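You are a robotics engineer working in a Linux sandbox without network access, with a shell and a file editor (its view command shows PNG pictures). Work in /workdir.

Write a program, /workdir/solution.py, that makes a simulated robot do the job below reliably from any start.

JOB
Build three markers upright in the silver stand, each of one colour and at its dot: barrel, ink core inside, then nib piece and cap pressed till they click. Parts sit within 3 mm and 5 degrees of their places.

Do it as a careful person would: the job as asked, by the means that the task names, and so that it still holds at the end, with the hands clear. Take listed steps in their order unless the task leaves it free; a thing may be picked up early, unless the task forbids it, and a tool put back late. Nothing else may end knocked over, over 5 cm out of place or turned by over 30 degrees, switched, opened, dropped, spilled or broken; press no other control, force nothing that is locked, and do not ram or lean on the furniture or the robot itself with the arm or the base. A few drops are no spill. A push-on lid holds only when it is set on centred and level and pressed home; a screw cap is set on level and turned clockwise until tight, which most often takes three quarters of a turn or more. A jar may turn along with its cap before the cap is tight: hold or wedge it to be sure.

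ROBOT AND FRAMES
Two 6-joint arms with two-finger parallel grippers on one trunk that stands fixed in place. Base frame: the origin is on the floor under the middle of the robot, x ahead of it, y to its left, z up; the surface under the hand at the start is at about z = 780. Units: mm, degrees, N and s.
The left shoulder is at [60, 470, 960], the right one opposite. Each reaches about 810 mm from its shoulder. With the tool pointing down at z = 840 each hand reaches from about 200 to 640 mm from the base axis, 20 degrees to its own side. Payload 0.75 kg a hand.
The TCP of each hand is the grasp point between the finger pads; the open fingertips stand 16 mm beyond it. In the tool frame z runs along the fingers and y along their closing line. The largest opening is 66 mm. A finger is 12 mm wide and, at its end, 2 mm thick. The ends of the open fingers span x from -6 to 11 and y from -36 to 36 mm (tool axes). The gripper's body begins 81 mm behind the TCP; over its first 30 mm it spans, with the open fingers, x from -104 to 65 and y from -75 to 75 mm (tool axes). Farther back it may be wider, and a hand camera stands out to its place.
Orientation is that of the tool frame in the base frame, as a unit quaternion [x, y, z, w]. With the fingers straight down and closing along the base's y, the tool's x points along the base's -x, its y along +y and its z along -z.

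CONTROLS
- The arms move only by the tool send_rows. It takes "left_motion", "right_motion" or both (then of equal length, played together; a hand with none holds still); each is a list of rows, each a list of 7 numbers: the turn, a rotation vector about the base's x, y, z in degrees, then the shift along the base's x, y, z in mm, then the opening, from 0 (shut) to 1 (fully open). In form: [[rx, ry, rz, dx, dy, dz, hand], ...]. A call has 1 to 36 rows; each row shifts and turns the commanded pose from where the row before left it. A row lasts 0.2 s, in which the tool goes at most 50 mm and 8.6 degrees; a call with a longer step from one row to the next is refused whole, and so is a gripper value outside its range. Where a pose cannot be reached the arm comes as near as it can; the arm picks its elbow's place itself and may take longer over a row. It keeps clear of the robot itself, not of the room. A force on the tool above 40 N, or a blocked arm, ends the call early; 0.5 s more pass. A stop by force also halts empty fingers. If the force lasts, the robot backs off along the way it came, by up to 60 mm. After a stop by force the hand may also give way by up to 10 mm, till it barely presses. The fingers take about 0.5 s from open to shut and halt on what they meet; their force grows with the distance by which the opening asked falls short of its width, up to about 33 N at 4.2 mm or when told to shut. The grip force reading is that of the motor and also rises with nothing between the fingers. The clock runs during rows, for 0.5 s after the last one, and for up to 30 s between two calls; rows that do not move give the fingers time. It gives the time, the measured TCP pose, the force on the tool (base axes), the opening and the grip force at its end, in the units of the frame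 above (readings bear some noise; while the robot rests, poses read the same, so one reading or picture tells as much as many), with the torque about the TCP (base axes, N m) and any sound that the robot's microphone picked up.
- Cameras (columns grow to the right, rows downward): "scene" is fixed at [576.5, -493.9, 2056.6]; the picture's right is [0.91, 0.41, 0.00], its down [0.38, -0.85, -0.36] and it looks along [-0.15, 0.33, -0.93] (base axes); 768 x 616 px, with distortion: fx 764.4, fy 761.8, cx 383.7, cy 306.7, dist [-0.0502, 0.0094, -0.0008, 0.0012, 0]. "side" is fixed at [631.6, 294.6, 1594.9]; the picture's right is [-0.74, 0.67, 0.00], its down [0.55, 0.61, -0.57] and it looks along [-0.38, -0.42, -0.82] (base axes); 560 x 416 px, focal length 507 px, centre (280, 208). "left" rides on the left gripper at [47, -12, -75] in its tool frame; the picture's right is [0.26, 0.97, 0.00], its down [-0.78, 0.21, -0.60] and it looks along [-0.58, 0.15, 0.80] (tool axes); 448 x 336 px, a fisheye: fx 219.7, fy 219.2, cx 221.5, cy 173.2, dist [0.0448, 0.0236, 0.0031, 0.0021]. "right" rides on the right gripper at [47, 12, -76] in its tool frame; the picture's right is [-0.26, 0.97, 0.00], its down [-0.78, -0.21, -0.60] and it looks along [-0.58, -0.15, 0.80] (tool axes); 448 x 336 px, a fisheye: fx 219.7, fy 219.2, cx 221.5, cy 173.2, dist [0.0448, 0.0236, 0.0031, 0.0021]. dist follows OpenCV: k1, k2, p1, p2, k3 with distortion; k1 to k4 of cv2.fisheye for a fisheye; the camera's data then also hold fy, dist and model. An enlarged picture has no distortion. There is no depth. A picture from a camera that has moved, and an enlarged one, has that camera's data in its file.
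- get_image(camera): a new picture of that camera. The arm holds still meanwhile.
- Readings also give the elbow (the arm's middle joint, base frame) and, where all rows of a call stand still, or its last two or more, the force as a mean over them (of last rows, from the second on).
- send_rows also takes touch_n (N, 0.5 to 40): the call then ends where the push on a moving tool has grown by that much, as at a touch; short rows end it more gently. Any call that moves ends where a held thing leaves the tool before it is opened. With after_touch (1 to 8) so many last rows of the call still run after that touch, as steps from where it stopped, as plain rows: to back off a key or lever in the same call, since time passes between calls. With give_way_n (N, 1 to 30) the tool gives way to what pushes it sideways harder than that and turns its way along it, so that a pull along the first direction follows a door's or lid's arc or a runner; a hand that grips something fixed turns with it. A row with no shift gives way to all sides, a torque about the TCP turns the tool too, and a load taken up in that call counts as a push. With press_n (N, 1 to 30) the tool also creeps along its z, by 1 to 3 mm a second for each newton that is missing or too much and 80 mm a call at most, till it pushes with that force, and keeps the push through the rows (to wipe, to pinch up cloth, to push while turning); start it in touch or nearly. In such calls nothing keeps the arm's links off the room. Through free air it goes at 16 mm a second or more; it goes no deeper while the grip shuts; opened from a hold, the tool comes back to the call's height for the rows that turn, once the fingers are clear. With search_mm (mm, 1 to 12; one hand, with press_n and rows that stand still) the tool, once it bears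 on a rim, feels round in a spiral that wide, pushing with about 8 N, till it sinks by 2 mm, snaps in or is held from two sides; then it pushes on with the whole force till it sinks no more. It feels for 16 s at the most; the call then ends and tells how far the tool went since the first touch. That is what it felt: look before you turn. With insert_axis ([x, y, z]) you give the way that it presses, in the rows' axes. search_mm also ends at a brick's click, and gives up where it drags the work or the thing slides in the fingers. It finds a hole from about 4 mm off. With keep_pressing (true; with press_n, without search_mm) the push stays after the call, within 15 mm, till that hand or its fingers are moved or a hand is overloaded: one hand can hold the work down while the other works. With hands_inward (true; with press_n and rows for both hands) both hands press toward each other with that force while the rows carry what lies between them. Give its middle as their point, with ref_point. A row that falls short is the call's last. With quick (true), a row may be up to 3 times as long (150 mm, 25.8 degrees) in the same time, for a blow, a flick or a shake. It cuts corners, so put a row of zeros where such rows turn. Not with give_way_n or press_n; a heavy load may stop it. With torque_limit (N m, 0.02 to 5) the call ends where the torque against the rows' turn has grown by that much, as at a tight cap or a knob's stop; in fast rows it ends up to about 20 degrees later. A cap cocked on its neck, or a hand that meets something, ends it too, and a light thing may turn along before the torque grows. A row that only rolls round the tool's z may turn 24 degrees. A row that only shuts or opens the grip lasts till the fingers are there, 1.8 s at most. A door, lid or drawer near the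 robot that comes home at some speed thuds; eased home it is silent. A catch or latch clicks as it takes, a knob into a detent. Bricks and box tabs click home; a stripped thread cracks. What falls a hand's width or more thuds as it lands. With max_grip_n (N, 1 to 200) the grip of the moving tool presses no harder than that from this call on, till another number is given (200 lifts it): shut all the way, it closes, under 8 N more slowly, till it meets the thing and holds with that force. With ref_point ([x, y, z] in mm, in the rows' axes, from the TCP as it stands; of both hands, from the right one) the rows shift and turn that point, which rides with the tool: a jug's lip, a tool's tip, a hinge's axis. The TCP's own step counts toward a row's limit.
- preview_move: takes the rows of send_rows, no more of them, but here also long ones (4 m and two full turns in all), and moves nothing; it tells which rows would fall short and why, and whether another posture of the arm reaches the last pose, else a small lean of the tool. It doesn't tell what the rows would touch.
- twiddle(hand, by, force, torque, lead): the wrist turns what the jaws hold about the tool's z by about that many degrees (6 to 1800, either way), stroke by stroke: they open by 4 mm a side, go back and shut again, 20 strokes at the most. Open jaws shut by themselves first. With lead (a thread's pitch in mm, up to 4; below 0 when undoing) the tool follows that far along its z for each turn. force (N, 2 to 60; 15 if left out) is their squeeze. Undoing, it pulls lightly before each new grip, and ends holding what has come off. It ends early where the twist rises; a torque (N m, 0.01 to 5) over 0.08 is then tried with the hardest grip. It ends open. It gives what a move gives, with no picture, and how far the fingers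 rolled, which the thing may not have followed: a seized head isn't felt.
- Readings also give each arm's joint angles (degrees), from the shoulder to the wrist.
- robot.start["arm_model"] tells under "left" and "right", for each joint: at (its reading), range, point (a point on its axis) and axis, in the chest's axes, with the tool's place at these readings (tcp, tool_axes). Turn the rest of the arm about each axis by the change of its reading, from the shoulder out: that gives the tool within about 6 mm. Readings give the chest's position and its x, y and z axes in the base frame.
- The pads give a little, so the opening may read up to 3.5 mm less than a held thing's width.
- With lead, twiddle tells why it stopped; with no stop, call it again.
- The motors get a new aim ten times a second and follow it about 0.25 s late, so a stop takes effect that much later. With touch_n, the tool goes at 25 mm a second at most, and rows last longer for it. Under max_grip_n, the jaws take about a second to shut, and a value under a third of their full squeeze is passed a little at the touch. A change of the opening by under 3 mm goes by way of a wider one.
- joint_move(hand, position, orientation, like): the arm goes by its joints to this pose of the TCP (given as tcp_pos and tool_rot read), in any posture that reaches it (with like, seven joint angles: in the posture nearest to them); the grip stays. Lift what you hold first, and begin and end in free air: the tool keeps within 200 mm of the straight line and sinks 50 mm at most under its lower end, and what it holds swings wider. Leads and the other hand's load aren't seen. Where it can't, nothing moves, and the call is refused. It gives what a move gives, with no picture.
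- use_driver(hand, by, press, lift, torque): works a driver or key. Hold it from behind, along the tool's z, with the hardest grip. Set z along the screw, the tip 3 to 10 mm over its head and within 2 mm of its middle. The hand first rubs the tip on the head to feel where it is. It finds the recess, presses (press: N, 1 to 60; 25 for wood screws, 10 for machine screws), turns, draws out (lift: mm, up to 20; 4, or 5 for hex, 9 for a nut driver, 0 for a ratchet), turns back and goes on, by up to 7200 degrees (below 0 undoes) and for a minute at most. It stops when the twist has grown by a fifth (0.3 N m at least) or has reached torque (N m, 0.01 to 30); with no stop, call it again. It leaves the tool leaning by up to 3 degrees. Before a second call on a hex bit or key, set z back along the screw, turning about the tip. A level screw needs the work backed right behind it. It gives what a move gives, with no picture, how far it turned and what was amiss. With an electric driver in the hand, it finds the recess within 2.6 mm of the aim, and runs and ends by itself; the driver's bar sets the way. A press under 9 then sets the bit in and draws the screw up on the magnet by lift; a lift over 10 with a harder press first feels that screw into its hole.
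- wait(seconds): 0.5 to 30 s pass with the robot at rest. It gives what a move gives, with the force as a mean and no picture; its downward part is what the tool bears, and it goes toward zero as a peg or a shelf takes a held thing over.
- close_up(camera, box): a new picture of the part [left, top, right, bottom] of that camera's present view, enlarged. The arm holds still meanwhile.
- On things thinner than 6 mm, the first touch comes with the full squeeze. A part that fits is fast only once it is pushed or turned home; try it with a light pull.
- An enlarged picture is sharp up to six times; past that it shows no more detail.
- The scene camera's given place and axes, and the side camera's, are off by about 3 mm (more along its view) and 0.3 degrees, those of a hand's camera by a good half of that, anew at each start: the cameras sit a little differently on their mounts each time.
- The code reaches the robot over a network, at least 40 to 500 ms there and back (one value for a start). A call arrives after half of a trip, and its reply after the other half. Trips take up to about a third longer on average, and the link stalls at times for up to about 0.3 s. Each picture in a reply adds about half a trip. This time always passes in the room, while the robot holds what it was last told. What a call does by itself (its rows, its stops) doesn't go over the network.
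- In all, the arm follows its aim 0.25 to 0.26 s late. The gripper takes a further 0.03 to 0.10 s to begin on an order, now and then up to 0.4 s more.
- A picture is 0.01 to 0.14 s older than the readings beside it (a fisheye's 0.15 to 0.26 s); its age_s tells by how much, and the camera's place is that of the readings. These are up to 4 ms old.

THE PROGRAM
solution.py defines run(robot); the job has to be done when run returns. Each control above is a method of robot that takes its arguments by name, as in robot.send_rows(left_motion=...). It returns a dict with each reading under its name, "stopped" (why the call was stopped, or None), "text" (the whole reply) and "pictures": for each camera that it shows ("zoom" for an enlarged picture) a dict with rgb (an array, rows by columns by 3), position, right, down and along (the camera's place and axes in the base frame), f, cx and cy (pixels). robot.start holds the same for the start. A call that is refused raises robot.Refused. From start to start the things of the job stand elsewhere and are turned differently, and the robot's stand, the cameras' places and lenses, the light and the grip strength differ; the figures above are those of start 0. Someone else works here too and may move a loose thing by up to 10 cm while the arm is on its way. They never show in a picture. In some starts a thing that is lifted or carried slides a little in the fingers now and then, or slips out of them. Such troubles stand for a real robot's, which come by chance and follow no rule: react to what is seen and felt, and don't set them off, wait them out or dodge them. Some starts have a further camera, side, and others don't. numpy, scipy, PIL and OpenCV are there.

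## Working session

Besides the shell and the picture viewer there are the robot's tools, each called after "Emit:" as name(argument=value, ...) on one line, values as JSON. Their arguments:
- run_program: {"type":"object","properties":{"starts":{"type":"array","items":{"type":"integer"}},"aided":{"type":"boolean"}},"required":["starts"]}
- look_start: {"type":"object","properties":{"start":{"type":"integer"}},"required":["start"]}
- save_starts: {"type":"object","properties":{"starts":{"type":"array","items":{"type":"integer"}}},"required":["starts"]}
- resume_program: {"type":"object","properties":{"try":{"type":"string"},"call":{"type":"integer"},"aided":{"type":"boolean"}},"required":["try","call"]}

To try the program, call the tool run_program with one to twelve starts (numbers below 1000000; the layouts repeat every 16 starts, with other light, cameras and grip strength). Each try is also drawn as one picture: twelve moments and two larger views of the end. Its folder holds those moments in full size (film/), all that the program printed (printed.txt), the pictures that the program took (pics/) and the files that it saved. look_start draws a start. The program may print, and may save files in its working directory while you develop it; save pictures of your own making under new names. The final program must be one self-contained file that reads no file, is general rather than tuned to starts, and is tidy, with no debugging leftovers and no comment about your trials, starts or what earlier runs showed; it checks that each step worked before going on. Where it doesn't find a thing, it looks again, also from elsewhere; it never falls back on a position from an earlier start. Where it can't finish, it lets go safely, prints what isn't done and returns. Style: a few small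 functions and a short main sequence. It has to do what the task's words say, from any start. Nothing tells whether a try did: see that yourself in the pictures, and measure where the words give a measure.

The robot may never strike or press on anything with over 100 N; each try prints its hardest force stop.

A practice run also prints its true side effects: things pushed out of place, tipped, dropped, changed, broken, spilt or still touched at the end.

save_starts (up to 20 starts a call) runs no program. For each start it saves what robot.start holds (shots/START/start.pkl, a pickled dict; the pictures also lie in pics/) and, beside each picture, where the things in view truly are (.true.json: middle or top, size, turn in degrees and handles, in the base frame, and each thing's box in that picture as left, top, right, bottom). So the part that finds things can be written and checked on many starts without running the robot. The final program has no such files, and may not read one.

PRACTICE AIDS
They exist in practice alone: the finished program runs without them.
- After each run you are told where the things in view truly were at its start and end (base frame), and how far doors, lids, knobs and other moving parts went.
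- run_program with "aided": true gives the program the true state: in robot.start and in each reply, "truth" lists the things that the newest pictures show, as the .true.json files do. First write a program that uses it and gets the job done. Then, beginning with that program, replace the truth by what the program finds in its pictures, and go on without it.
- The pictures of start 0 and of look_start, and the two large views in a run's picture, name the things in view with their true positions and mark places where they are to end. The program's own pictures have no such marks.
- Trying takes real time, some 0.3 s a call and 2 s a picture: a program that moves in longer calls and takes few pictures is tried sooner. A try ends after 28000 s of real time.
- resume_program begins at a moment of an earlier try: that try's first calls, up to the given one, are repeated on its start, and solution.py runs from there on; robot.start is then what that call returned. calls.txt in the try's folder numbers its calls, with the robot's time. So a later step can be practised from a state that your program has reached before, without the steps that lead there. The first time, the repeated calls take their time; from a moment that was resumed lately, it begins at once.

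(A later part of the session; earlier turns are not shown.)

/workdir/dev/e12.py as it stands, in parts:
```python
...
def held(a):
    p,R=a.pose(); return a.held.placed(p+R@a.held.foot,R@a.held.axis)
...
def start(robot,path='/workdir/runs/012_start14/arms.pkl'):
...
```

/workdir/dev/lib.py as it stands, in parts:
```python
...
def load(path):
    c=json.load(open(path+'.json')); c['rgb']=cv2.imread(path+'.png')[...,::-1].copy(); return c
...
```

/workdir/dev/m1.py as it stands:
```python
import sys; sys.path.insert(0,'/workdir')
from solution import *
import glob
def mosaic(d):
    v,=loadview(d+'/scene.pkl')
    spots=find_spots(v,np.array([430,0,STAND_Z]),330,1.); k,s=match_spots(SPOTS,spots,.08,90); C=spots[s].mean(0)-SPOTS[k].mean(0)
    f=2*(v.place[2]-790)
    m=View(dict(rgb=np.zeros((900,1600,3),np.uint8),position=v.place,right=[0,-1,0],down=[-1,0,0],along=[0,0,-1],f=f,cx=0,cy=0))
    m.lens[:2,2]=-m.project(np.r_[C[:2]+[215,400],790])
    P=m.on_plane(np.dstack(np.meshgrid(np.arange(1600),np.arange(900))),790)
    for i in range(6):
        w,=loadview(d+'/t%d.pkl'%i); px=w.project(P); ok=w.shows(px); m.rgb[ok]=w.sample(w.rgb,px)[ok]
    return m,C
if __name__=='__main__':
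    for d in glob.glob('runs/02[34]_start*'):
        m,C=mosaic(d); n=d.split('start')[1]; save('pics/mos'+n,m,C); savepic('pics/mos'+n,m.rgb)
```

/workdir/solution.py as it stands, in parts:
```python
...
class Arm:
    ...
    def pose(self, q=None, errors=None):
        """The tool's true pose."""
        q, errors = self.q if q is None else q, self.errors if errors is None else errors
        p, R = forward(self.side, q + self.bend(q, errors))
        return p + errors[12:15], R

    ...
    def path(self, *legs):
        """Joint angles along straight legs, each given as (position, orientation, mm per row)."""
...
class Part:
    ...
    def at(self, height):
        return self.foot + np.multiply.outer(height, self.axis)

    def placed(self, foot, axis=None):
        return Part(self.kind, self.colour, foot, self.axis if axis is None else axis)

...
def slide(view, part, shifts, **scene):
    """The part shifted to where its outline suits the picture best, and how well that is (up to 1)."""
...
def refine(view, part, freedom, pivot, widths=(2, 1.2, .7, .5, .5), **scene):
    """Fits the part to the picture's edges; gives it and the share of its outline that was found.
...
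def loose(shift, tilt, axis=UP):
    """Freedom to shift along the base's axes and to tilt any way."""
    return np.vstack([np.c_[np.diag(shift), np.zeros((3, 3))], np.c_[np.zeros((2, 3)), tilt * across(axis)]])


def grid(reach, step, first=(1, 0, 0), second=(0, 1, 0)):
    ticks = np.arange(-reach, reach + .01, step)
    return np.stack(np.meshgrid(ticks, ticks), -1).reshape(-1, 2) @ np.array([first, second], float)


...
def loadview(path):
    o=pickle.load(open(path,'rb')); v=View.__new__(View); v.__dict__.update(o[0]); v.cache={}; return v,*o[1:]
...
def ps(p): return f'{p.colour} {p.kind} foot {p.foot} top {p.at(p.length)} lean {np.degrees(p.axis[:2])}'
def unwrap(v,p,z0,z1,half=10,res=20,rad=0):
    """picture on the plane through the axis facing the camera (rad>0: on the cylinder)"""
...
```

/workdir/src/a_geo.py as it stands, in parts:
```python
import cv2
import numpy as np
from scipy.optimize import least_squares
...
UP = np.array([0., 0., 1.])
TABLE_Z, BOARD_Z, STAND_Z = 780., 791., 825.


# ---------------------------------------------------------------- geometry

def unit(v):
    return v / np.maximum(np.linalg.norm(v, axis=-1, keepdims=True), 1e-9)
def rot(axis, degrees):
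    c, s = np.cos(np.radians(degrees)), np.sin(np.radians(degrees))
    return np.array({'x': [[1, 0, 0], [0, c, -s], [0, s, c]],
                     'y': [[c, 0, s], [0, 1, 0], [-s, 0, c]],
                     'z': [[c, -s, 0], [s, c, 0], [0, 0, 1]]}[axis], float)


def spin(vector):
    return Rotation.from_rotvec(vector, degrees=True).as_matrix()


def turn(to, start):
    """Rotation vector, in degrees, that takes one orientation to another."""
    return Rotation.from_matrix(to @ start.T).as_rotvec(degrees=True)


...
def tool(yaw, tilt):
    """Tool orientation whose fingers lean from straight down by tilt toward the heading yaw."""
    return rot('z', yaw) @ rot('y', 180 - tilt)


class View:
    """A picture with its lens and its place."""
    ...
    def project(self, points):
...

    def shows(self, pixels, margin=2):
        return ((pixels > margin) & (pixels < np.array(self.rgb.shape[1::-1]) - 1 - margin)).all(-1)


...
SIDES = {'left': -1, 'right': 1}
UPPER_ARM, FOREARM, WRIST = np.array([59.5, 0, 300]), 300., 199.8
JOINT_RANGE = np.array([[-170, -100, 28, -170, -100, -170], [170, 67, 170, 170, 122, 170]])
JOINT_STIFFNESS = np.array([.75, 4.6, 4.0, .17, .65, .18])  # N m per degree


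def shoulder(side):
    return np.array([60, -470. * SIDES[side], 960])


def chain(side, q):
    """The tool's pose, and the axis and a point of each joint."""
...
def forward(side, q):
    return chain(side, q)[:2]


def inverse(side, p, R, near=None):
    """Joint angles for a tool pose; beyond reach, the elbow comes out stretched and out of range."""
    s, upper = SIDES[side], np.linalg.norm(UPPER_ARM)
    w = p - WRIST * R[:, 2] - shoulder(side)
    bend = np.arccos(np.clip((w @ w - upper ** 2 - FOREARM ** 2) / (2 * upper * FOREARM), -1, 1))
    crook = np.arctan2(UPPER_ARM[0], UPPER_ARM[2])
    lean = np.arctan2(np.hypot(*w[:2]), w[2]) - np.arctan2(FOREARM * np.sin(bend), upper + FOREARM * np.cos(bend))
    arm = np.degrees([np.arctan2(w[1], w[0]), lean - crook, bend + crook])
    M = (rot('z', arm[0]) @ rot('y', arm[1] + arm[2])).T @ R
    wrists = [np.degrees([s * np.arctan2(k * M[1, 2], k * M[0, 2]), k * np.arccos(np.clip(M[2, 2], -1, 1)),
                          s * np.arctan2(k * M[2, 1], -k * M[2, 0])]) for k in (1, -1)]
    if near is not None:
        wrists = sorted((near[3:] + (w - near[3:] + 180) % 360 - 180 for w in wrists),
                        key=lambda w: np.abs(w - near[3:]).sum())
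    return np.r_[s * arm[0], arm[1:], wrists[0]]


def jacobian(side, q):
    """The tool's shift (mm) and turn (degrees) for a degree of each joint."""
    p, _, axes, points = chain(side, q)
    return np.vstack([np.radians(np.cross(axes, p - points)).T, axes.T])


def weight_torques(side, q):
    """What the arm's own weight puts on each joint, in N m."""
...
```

View /workdir/view/a.png

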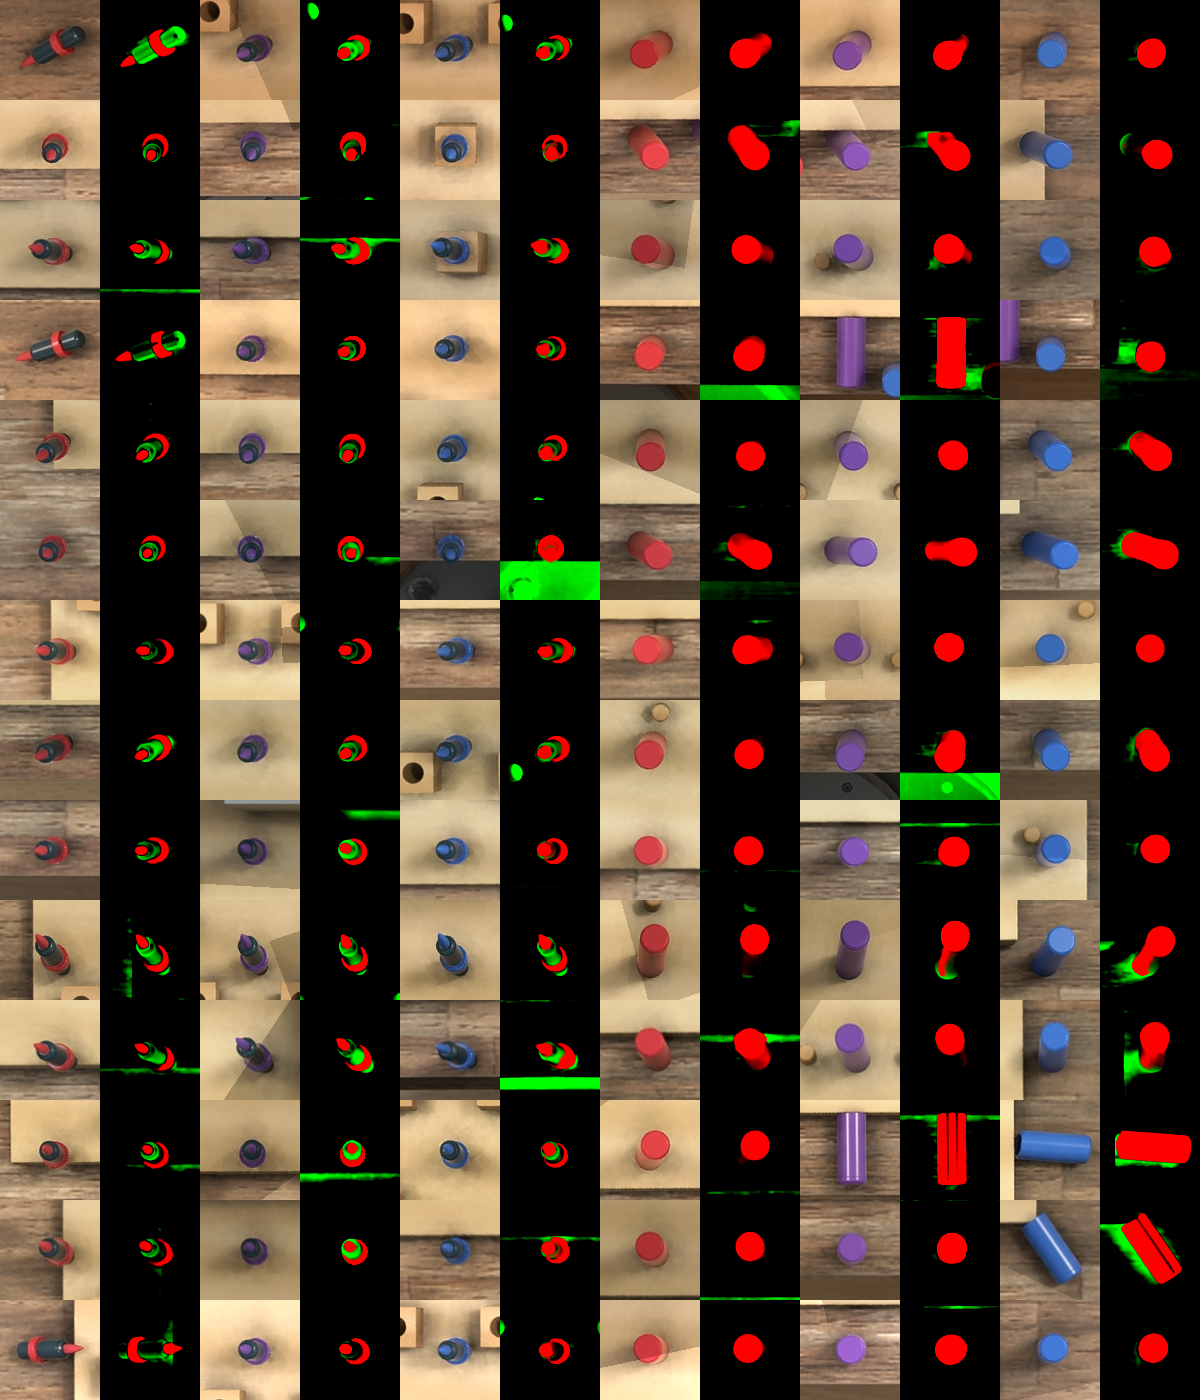

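```bash
cd /workdir
grep -n -i "heard\|line up\|stopp" runs/022_start14/printed.txt | cut -c1-260 | head -30; grep -n "press\|  at" runs/022_start14/printed.txt | tail -44 | cut -c1-220; sed -n '/^def run/,$p' runs/012_start14/solution.py; python3 -c "
import pickle;s=pickle.load(open('shots/0/start.pkl','rb'));print(s.keys())"
```

```text
2:line up True 5 [ 1.03  0.4  -0.21] [ 38.42  26.26 100.93  -1.59   8.56   4.31]
5:line up False 30 [ 1.55 -1.83  6.33] [51.87 40.78 65.86 -0.19 29.27  2.91]
10:line up True 29 [ 0.77  1.52 -1.02] [34.18 26.15 96.29  0.32 28.66 -3.48]
14:line up True 23 [0.51 0.33 5.14] [45.31 28.32 70.91 -0.97 51.38 -2.2 ]
20:line up True 11 [0.12 0.26 5.51] [45.55 28.09 70.97 -1.28 51.89 -1.59]
26:line up True 3 [0.55 0.28 3.74] [45.39 27.92 71.67 -1.38 51.29 -1.87]
32:line up True 4 [0.4  0.63 5.76] [45.25 28.06 71.16 -1.38 51.49 -2.1 ]
38:line up True 3 [0.53 0.18 4.86] [45.42 28.1  71.17 -1.39 51.67 -1.79]
47:line up True 4 [-0.43 -0.17 -0.01] [ 38.86  23.8  116.82  -3.77   0.4    6.83]
52:line up True 2 [ 0.33 -0.35  2.64] [51.73 43.71 53.98  0.4  46.47  2.5 ]
57:press p [472.3  -51.7  920.66] F [ 5.8 -7.2  1.3] T [0.01 0.05 0.01] gap 8.1 gf 33.3 c-q [-0.01 -2.42  0.6   0.36 -0.16 -0.21]  heard: snap
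111:line up True 4 [-0.1   0.3   0.06] [ 35.93  20.04 117.9   -2.07  13.1   -0.57]
116:line up True 12 [0.43 0.4  6.5 ] [45.39 28.43 74.6  -1.18 47.5  -1.79]
141:press p [474.47 -54.74 934.04] F [-0.8  0.1 11.2] T [ 0.1  -0.06 -0.02] gap 12.7 gf 33.1 c-q [-0.01  0.73  0.12 -0.59  0.57  0.53]  heard: snap
125:press p [474.03 -56.42 935.19] F [5.2 3.9 4.5] T [0.01 0.03 0.02] gap 12.7 gf 32.8 c-q [ 0.16 -1.12 -0.47 -0.33  0.72  0.44] 
126:     at [  0.18  -1.95 -12.6 ] [ 0.2  -0.26 -0.39]
127:press p [472.72 -55.92 935.12] F [-1.3  0.   5.8] T [ 0.11 -0.12  0.  ] gap 12.7 gf 33.2 c-q [ 0.24 -0.75 -0.56 -0.38  0.61  0.38] 
128:     at [ -0.48  -0.59 -12.67] [ 0.17 -0.06 -0.14]
129:press p [472.01 -55.32 935.32] F [1.  0.6 4.3] T [-0.1   0.03  0.  ] gap 12.7 gf 33.7 c-q [ 0.23 -0.37 -0.62 -0.44  0.41  0.29] 
130:     at [ -0.58   0.34 -12.47] [ 0.16 -0.02 -0.08]
131:press p [472.22 -54.92 935.43] F [-1.2  0.3  3.5] T [-0.09  0.11  0.  ] gap 12.7 gf 32.9 c-q [ 0.2  -0.01 -0.71 -0.5   0.43  0.23] 
132:     at [ -0.06   0.47 -12.36] [ 0.26 -0.13 -0.05]
133:press p [472.38 -55.24 935.39] F [-3.3 -3.   2.6] T [ 0.1  -0.06  0.  ] gap 12.7 gf 32.8 c-q [ 0.06  0.34 -0.79  0.05  0.39 -0.24] 
134:     at [ -0.2   -0.09 -12.4 ] [-0.05 -0.37 -0.11]
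135:press p [471.04 -53.82 935.33] F [-3.4 -4.4  3.6] T [-0.02 -0.05 -0.01] gap 12.7 gf 33.4 c-q [-0.07  0.67 -0.86 -0.23  0.34  0.35] 
136:     at [ -0.14   2.04 -12.47] [ 0.14 -0.18  0.57]
137:press p [473.12 -53.31 935.11] F [-3.1 -4.1  5.9] T [ 0.14 -0.09  0.02] gap 12.7 gf 32.9 c-q [-0.17  0.69 -0.45 -0.19  0.25  0.37] 
138:     at [  1.75   0.89 -12.68] [ 0.2  -0.27  0.13]
139:press p [473.93 -53.35 934.92] F [-2.2 -2.   8.3] T [ 0.11 -0.12  0.01] gap 12.7 gf 33.1 c-q [-0.21  0.71 -0.11 -0.15  0.43  0.21] 
140:     at [  2.41   0.34 -12.87] [ 0.42 -0.35 -0.1 ]
141:press p [474.47 -54.74 934.04] F [-0.8  0.1 11.2] T [ 0.1  -0.06 -0.02] gap 12.7 gf 33.1 c-q [-0.01  0.73  0.12 -0.59  0.57  0.53]  heard: snap
142:     at [  1.73  -0.9  -13.75] [ 0.47 -0.1  -0.05]
143:press p [474.16 -55.54 934.01] F [ 0.8 -0.1 15.4] T [ 0.19 -0.04  0.02] gap 12.7 gf 32.8 c-q [ 0.1   1.02  0.03 -0.46  0.88  0.52] 
144:     at [  1.    -1.46 -13.77] [ 0.28 -0.45 -0.07]
145:press p [473.87 -55.43 934.01] F [ 3.1  2.6 17.3] T [-0.11  0.14 -0.01] gap 12.7 gf 32.9 c-q [ 0.17  1.33 -0.07 -0.32  1.18  0.44] 
146:     at [  0.87  -1.16 -13.78] [ 0.29 -0.42 -0.11]
147:press p [473.15 -55.13 933.61] F [ 1.1  0.3 17.6] T [0.02 0.1  0.  ] gap 12.7 gf 32.9 c-q [ 0.18  1.61 -0.17 -0.18  1.37  0.25] 
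148:     at [  0.51  -0.41 -14.18] [ 0.24 -0.3  -0.13]
149:press p [472.02 -55.   933.79] F [-0.2  0.4 18. ] T [0.03 0.01 0.02] gap 12.7 gf 32.6 c-q [ 0.05  1.93 -0.12  0.15  1.11 -0.11] 
150:     at [ -0.35   0.43 -14.01] [-0.02 -0.17 -0.1 ]
151:press p [471.92 -53.72 933.93] F [-4.1 -4.4 16.3] T [ 0.04 -0.15 -0.03] gap 12.7 gf 33.3 c-q [-0.01  2.11  0.16 -0.2   0.81  0.51] 
152:     at [  0.51   1.51 -13.86] [ 0.12 -0.09  0.51]
153:press p [472.61 -53.75 933.91] F [ 0.6 -0.6 19.9] T [-0.18  0.05  0.04] gap 12.7 gf 33.6 c-q [-0.09  2.28  0.34 -0.25  0.8   0.43] 
154:     at [  1.08   1.03 -13.88] [ 0.31 -0.18 -0.  ]
155:press p [473.95 -54.44 934.  ] F [-3.4 -2.5 22.9] T [ 0.03 -0.12  0.05] gap 12.7 gf 33.2 c-q [-0.09  2.5   0.36 -0.1   1.17 -0.04] 
156:     at [  1.69  -0.43 -13.78] [ 0.49 -0.37 -0.37]
157:press p [473.45 -54.24 933.91] F [-0.6 -0.8 24.2] T [ 0.11 -0.14 -0.05] gap 12.7 gf 32.7 c-q [-0.07  2.71  0.4  -0.16  1.46  0.28] 
158:     at [  1.44  -0.02 -13.88] [ 0.31 -0.44  0.24]
159:press p [473.44 -55.03 933.7 ] F [ 0.9 -0.7 26.8] T [ 0.24 -0.13  0.01] gap 12.7 gf 32.6 c-q [-0.04  2.93  0.44 -0.11  1.54  0.09] 
160:     at [  0.77  -0.5  -14.09] [ 0.28 -0.21 -0.19]
161:press p [473.43 -55.22 933.8 ] F [ 0.6 -0.3 26.4] T [ 0.1  -0.06 -0.02] gap 12.7 gf 33.5 c-q [ 0.01  3.18  0.53 -0.04  1.51 -0.18] 
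162:     at [  0.6   -0.62 -13.99] [ 0.26 -0.17 -0.25]
163:press p [472.79 -54.94 933.7 ] F [-3.1 -2.8 24.1] T [ 0.13 -0.12  0.01] gap 12.7 gf 33.5 c-q [ 0.02  3.37  0.74 -0.08  1.21  0.16] 
164:     at [  0.24  -0.07 -14.09] [-0.01 -0.17  0.27]
165:press p [472.9  -54.84 933.7 ] F [-1.5 -1.4 27.4] T [-0.09  0.09  0.  ] gap 12.7 gf 32.6 c-q [ 0.03  3.57  0.95 -0.11  0.97  0.5 ] 
166:     at [  0.41  -0.07 -14.09] [ 0.03 -0.21  0.27]
167:press p [472.76 -54.51 933.71] F [ 0.5  0.8 30.3] T [-0.17  0.12 -0.01] gap 12.7 gf 33.0 c-q [ 0.03  3.79  1.07 -0.28  0.9   0.72] 
168:     at [  0.61   0.36 -14.08] [ 0.23 -0.16  0.14]
def run(robot):
    T=truth(robot.start); S=np.array(T['marker stand']['centre']); S[2]=825
    arms=[Arm(robot,h) for h in SIDES]
    home={a.side:inverse(a.side,np.array([300,-430.*SIDES[a.side],1080]),tool(0,0)) for a in arms}
    for a in arms: a.resync(); a.swing(home[a.side])
    for a in arms:
        for q in cal_views(a,S):
            a.swing(q); ok=sight_stand(a,S+SPOTS); print(a.side,ok,a.q,len(a.sightings[-1][1]) if ok else 0); 
        print(a.errors,[round(float(np.std(a.mount(v,a.errors).project(P)-u)),2) for v,P,u in a.sightings])
        a.swing(home[a.side])
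    dump(arms,'arms')
dict_keys(['stopped', 'text', 't', 'left_tcp_pos', 'left_tool_rot', 'left_wrist_force', 'left_torque', 'left_finger_gap', 'left_grasp_force', 'left_joint angles', 'left_elbow', 'right_tcp_pos', 'right_tool_rot', 'right_wrist_force', 'right_torque', 'right_finger_gap', 'right_grasp_force', 'right_joint angles', 'right_elbow', 'chest position', 'chest axes', 'pictures', 'arm_model'])
```

```bash
cd /workdir; cat > dev/m3.py <<'E'
import sys; sys.path.insert(0,'/workdir')
from solution import *
ims=[]
for n,part,sh in (('10',Part('nib','blue',[446,160,791]),0),('13',Part('barrel','blue',[473,-55,797]),100-9),('14',Part('cap','blue',[432,-205,791]),0),('18',Part('barrel','blue',[473,-55,797]),91)):
    v,pose=loadview(f'runs/022_start14/v{n}.pkl')
    f,s=slide(v,part,grid(4,.5)); f,q=refine(v,f,loose([2,2,.01],.01 if sh==0 else 2),0); print(n,ps(f),s,q,v.place-f.at(sh+15))
    if sh: f=f.placed(f.at(sh))
    ims.append(unwrap(v,f,-5,50,10,16))
cv2.imwrite('view/a.png',np.hstack(ims))
E
python3 dev/m3.py
```

```text
10 blue nib foot [446.8  159.93 791.  ] top [446.8  159.93 828.  ] lean [ 0. -0.] 0.8038143924220418 0.5789473684210527 [-75.06  43.46  72.18]
13 blue barrel foot [475.   -52.67 797.  ] top [470.7  -55.03 896.88] lean [-2.46 -1.35] 0.735024487279939 0.5802469135802469 [-146.14 -131.     24.74]
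14 blue cap foot [ 430.64 -205.81  791.  ] top [ 430.64 -205.81  826.  ] lean [-0. -0.] 0.5550329990580049 0.39436619718309857 [-67.48 -35.86  87.02]
18 blue barrel foot [472.47 -53.26 797.  ] top [473.1  -54.37 896.99] lean [ 0.36 -0.64] 0.6404415188769165 0.5384615384615384 [-129.93  143.53   17.12]
```

View /workdir/view/a.png

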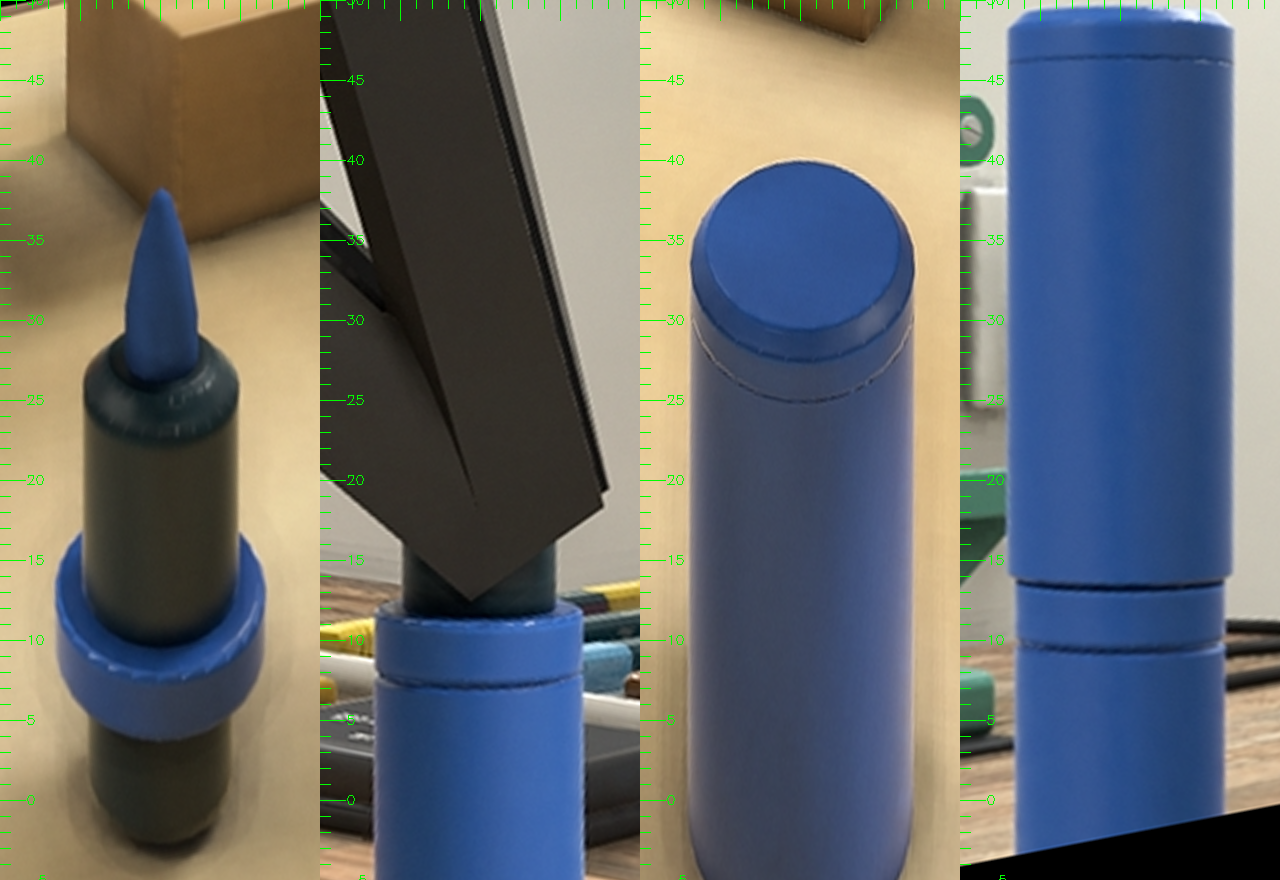

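```bash
cd /workdir; mkdir -p old; cp -r src old/src_ctx2; cp dev/devlib.py old/
python3 - <<'E'
s=open('src/a_geo.py').read()
a=s.index('def inverse('); b=s.index('def jacobian')
s=s[:a]+'''def inverse(side, p, R):
    """Joint angles for a tool pose; beyond reach, for the nearest one of the same height and orientation."""
    s, upper = SIDES[side], np.linalg.norm(UPPER_ARM)
    w = p - WRIST * R[:, 2] - shoulder(side)
    out = min(np.hypot(*w[:2]), np.sqrt(max(REACH ** 2 - w[2] ** 2, 0)))
    bend = np.arccos(np.clip((out ** 2 + w[2] ** 2 - upper ** 2 - FOREARM ** 2) / (2 * upper * FOREARM), -1, 1))
    crook = np.arctan2(UPPER_ARM[0], UPPER_ARM[2])
    lean = np.arctan2(out, w[2]) - np.arctan2(FOREARM * np.sin(bend), upper + FOREARM * np.cos(bend))
    swing, lift, elbow = np.degrees([np.arctan2(w[1], w[0]), lean - crook, bend + crook])
    M = (rot('z', swing) @ rot('y', lift + elbow)).T @ R
    wrist = [s * np.arctan2(M[1, 2], M[0, 2]), np.arccos(np.clip(M[2, 2], -1, 1)), s * np.arctan2(M[2, 1], -M[2, 0])]
    return np.r_[s * swing, lift, elbow, np.degrees(wrist)]


'''+s[b:]
s=s.replace('''JOINT_RANGE = np.array([[-170, -100, 28, -170, -100, -170], [170, 67, 170, 170, 122, 170]])
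JOINT_STIFFNESS = np.array([.75, 4.6, 4.0, .17, .65, .18])  # N m per degree
''','''REACH = 592  # from the shoulder to the wrist, with the elbow still a little bent
JOINT_RANGE = np.array([[-160, -95, 28, -160, 14, -165], [160, 65, 165, 160, 120, 165]])
''')
s=s.replace('''TABLE_Z, BOARD_Z, STAND_Z = 780., 791., 825.
''','''TABLE_Z, BOARD_Z, STAND_Z = 780., 791., 825.


class Trouble(Exception):
    """A step did not work."""
''')
s+='''

# ----------------------------------------------------------------- gripper

PAD_X, FINGERTIP_Z = 3.5, 16  # the middle line of the pads and their end, in the tool frame


def lattice(near, far, counts):
    """Points that fill the solid between two rectangles of the tool frame, each given as z, x0, x1, y0, y1."""
    u, v, w = (a.ravel() for a in np.meshgrid(*(np.linspace(0, 1, n) for n in counts)))
    z, x0, x1, y0, y1 = (near + np.outer(w, np.subtract(far, near))).T
    return np.c_[x0 + u * (x1 - x0), y0 + v * (y1 - y0), z]


FINGER = lattice((16, -2, 10, 0, 3), (-45, -25, 26, 4, 27), (6, 3, 14))
BODY = np.vstack([lattice((-55, -28, 28, -45, 45), (-75, -28, 28, -45, 45), (5, 7, 2)),
                  lattice((-75, -20, 20, -76, 76), (-101, -20, 20, -76, 76), (4, 14, 3)),
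                  lattice((-72, 20, 66, -33, 33), (-95, 20, 66, -33, 33), (5, 7, 3)),
                  lattice((-97, -107, -38, -25, 25), (-140, -107, -38, -25, 25), (7, 5, 4)),
                  lattice((-110, -40, 30, -35, 35), (-230, -40, 30, -35, 35), (6, 6, 8))])


def fingers(gap):
    return [(FINGER + [0, gap / 2, 0]) * [1, sign, 1] for sign in (1, -1)]


def gripper(gap):
    """The whole hand as points of the tool frame."""
    return np.vstack([*fingers(gap), BODY])
'''
open('src/a_geo.py','w').write(s)
E
cat > src/b_arm.py <<'E'


# --------------------------------------------------------------------- arm

class Arm:
    """One arm, moved by true poses: it allows for its joints' offsets, sag and friction."""

    # Expected size of the errors: joint offsets, sag per N m, base shift, camera shift, camera turn.
    SPREAD = np.r_[[3] * 6, .01, .3, .3, .5, .5, .01, [4] * 3, [1.5] * 3, [.2] * 3]

    def __init__(self, robot, side):
        self.robot, self.side = robot, side
        self.errors, self.sightings = np.zeros(len(self.SPREAD)), []
        self.learned = np.zeros((2, 6))
        self.opening, self.held, self.clicked = 66, None, False
        self.read(robot.start)
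        self.aim, self.camera = self.q, self.view(robot.start['pictures'][side])

    def read(self, reply):
        self.gap, self.push = reply[self.side + '_finger_gap'], reply[self.side + '_wrist_force'][2]
        self.clicked |= 'snap' in reply['text'] or 'click' in reply['text']
        self.read_pose = (np.array(reply[self.side + '_tcp_pos'], float),
                          Rotation.from_quat(reply[self.side + '_tool_rot']).as_matrix())
        q = np.delete(reply[self.side + '_joint angles'], 2)
        p, R = forward(self.side, q)
        J = np.vstack([jacobian(self.side, q), 1.5 * np.eye(6)])
        miss = np.r_[self.read_pose[0] - p, turn(self.read_pose[1], R), np.zeros(6)]
        self.q = q + np.linalg.lstsq(J, miss, rcond=None)[0]

    def bend(self, q, errors):
        return errors[:6] + errors[6:12] * weight_torques(self.side, q)

    def pose(self, q=None, errors=None):
        """The tool's true pose."""
        q, errors = self.q if q is None else q, self.errors if errors is None else errors
        p, R = forward(self.side, q + self.bend(q, errors))
        return p + errors[12:15], R

    def joints(self, p, R):
        """The joint readings at which the tool truly has this pose."""
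        q = inverse(self.side, p - self.errors[12:15], R)
        return q - self.bend(q - self.bend(q, self.errors), self.errors)

    def place_of(self, points):
        p, R = self.pose()
        return p + points @ R.T

    def motions(self, point):
        """How a point of the tool frame shifts for a degree of each joint."""
        _, _, axes, points = chain(self.side, self.q + self.bend(self.q, self.errors))
        return np.radians(np.cross(axes, self.place_of(point) - self.errors[12:15] - points))

    def hold(self, part):
        """Notes where the part lies in the hand."""
        p, R = self.pose()
        self.held = part.placed((part.foot - p) @ R, part.axis @ R)

    def load(self):
        """The held part in the base frame."""
        return self.held.placed(self.place_of(self.held.foot), self.pose()[1] @ self.held.axis)

    def view(self, picture):
        view, (p, R) = View(picture), self.read_pose
        view.q, view.in_tool = self.q, (R.T @ (view.place - p), R.T @ view.axes)
        return self.mount(view, self.errors)

    def mount(self, view, errors):
        """Puts a picture of the hand's camera where it was truly taken."""
        p, R = self.pose(view.q, errors)
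        view.place = p + R @ (view.in_tool[0] + errors[15:18])
        view.axes = R @ spin(errors[18:21]) @ view.in_tool[1]
        return view

    def look(self):
        return self.view(self.robot.get_image(camera=self.side)['pictures'][self.side])

    def zoom(self, points, margin):
        """A close-up that shows the points and margin mm around them."""
        self.camera.q = self.q
        pixels = self.mount(self.camera, self.errors).project(points)
        size = np.array(self.camera.rgb.shape[1::-1])
        half = np.ptp(pixels, axis=0).max() / 2 + margin * self.camera.scale(points.mean(0))
        half = np.clip(half, size[0] / 12, size[1] / 2)
        middle = np.clip((pixels.min(0) + pixels.max(0)) / 2, half, size - half)
        box = np.r_[middle - half, middle + half].astype(int).tolist()
        return self.view(self.robot.close_up(camera=self.side, box=box)['pictures']['zoom'])

    def calibrate(self):
        def misfit(errors):
            misses = [(self.mount(view, errors).project(points) - pixels).ravel() * 700 / view.lens[0, 0]
                      for view, points, pixels in self.sightings]
            return np.concatenate(misses + [errors / self.SPREAD])
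        self.errors = least_squares(misfit, self.errors, x_scale=self.SPREAD, loss='soft_l1', f_scale=2).x

    def leads(self, q):
        """How far each joint's aim has to lead to keep it moving forward and backward."""
        load = weight_torques(self.side, q)
        middle = -load * [0, .155, .14, .6, .5, 0]
        friction = np.abs(load) * [0, .145, .11, 0, 0, 0] + [.13, 0, 0, .15, .25, .18]
        return np.array([middle + friction, middle - friction]) + self.learned

    def play(self, aims, rest=1):
        """Sends the rows that take the arm's aim through these joint angles."""
        rows = []
        for aim in aims:
            (p0, R0), (p1, R1) = forward(self.side, self.aim), forward(self.side, aim)
            row = np.r_[turn(R1, R0), p1 - p0]
            count = int(max(np.linalg.norm(row[:3]) / 8.4, np.linalg.norm(row[3:]) / 48)) + 1
            rows += [[*(row / count).tolist(), self.opening / 66]] * count
            self.aim = aim
        rows += [[0.] * 6 + [self.opening / 66]] * rest
        for i in range(0, len(rows), 36):
            reply = self.robot.send_rows(**{self.side + '_motion': rows[i:i + 36]})
            self.read(reply)
            if reply['stopped']:
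                self.resync()
                raise Trouble(reply['stopped'])

    def resync(self):
        """Sets the arm's aim to where the arm is."""
        self.aim = self.q + self.leads(self.q).mean(0)
        p, R = forward(self.side, self.aim)
        with suppress(self.robot.Refused):
            self.read(self.robot.joint_move(hand=self.side, position=p.tolist(),
                                            orientation=Rotation.from_matrix(R).as_quat().tolist(),
                                            like=np.insert(self.q, 2, 0).tolist()))

    def grip(self, width):
        self.opening = width
        self.play([], rest=3)

    def follow(self, path, learn=.15):
        """Moves through a path of joint angles, leading each joint by its friction, and lets the joints rest."""
        start = q = self.q
        lead, aims, run = self.leads(q).mean(0), [], np.zeros(6)
        for goal in path:
            step = goal - q
            moves = np.abs(step) * min(len(path), 4) > [.01, .03, .03, .05, .05, .2]
            wanted = np.where(moves, np.where(step > 0, *self.leads(goal)), lead)
            if np.abs(wanted - lead).max() > .5:
                aims.append(q + lead + .85 * (wanted - lead))
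            run = np.where(moves & (step * run < 0), 0, run) + step * moves
            lead, q = wanted, goal
            aims.append(q + lead)
        self.play(aims + [aims[-1]] * 2 + [q + self.leads(q).mean(0)], rest=0)
        slid = (np.sign(run) * (self.q - start) > .1) | (np.abs(run) > .5)
        ways = np.array([run > 0, run < 0]) & slid
        surprise = ((aims[-1] - self.q - self.leads(self.q)) * ways).sum(0)
        self.learned = np.clip(self.learned + learn * surprise * (1 + ways) / 1.5, -1, 1)

    def straight(self, start, end, speed):
        """Joint angles along the line between two poses, at speed mm a row."""
        shift, twist = end[0] - start[0], turn(end[1], start[1])
        count = int(max(np.linalg.norm(shift) / speed, np.linalg.norm(twist) / min(7, speed))) + 1
        return [self.joints(start[0] + share * shift, spin(share * twist) @ start[1])
                for share in np.arange(1, count + 1) / count]

    def move(self, p, R, speed, learn=.15):
        self.follow(self.straight(self.pose(), (p, R), speed), learn)

    def rise(self, height, speed=5):
        p, R = self.pose()
        self.move(p + height * UP, R, speed, learn=0)

    def lowest(self, p, R):
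        """The height of the lowest point of the hand and of what it holds."""
        points = gripper(self.opening)
        if self.held:
            points = np.vstack([points, self.held.ends() - self.held.radius * R[2]])
        return p[2] + (points @ R[2]).min()

    def travel(self, p, R, ceiling):
        """Goes straight up till all of the hand is above the ceiling, across, and straight down to the pose."""
        here = self.pose()
        start, end = ((a + max(0, ceiling - self.lowest(a, b)) * UP, b) for a, b in (here, (p, R)))
        up, goal = self.straight(here, start, 15), self.joints(*end)
        across = np.linspace(up[-1], goal, int(np.abs((goal - up[-1]) / [4, 4, 5, 7, 7, 7]).max()) + 2)
        for q in across[1:-1]:
            pose = self.pose(q)
            lever = np.hypot(*(pose[0] - shoulder(self.side))[:2])
            q[1] -= np.degrees(max(0, ceiling - self.lowest(*pose)) / lever)
        self.follow([*up, *across, goal, *self.straight(end, (p, R), 15)], learn=0)

    def park(self, ceiling):
        s = SIDES[self.side]
        self.travel(np.array([280, -600 * s, 1080]), tool(-30 * s, 0), ceiling)
E
python3 - <<'E'
s=open('/workdir/src/a_geo.py').read()
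s=s.replace("import cv2\n","from contextlib import suppress\n\nimport cv2\n",1)
s=s.replace('''    def shows(self''','''    def scale(self, point):
        """Pixels per mm at the point."""
        return self.lens[0, 0] / np.linalg.norm(point - self.place)

    def shows(self''')
open('/workdir/src/a_geo.py','w').write(s)
E
```

```text
(no output)
```

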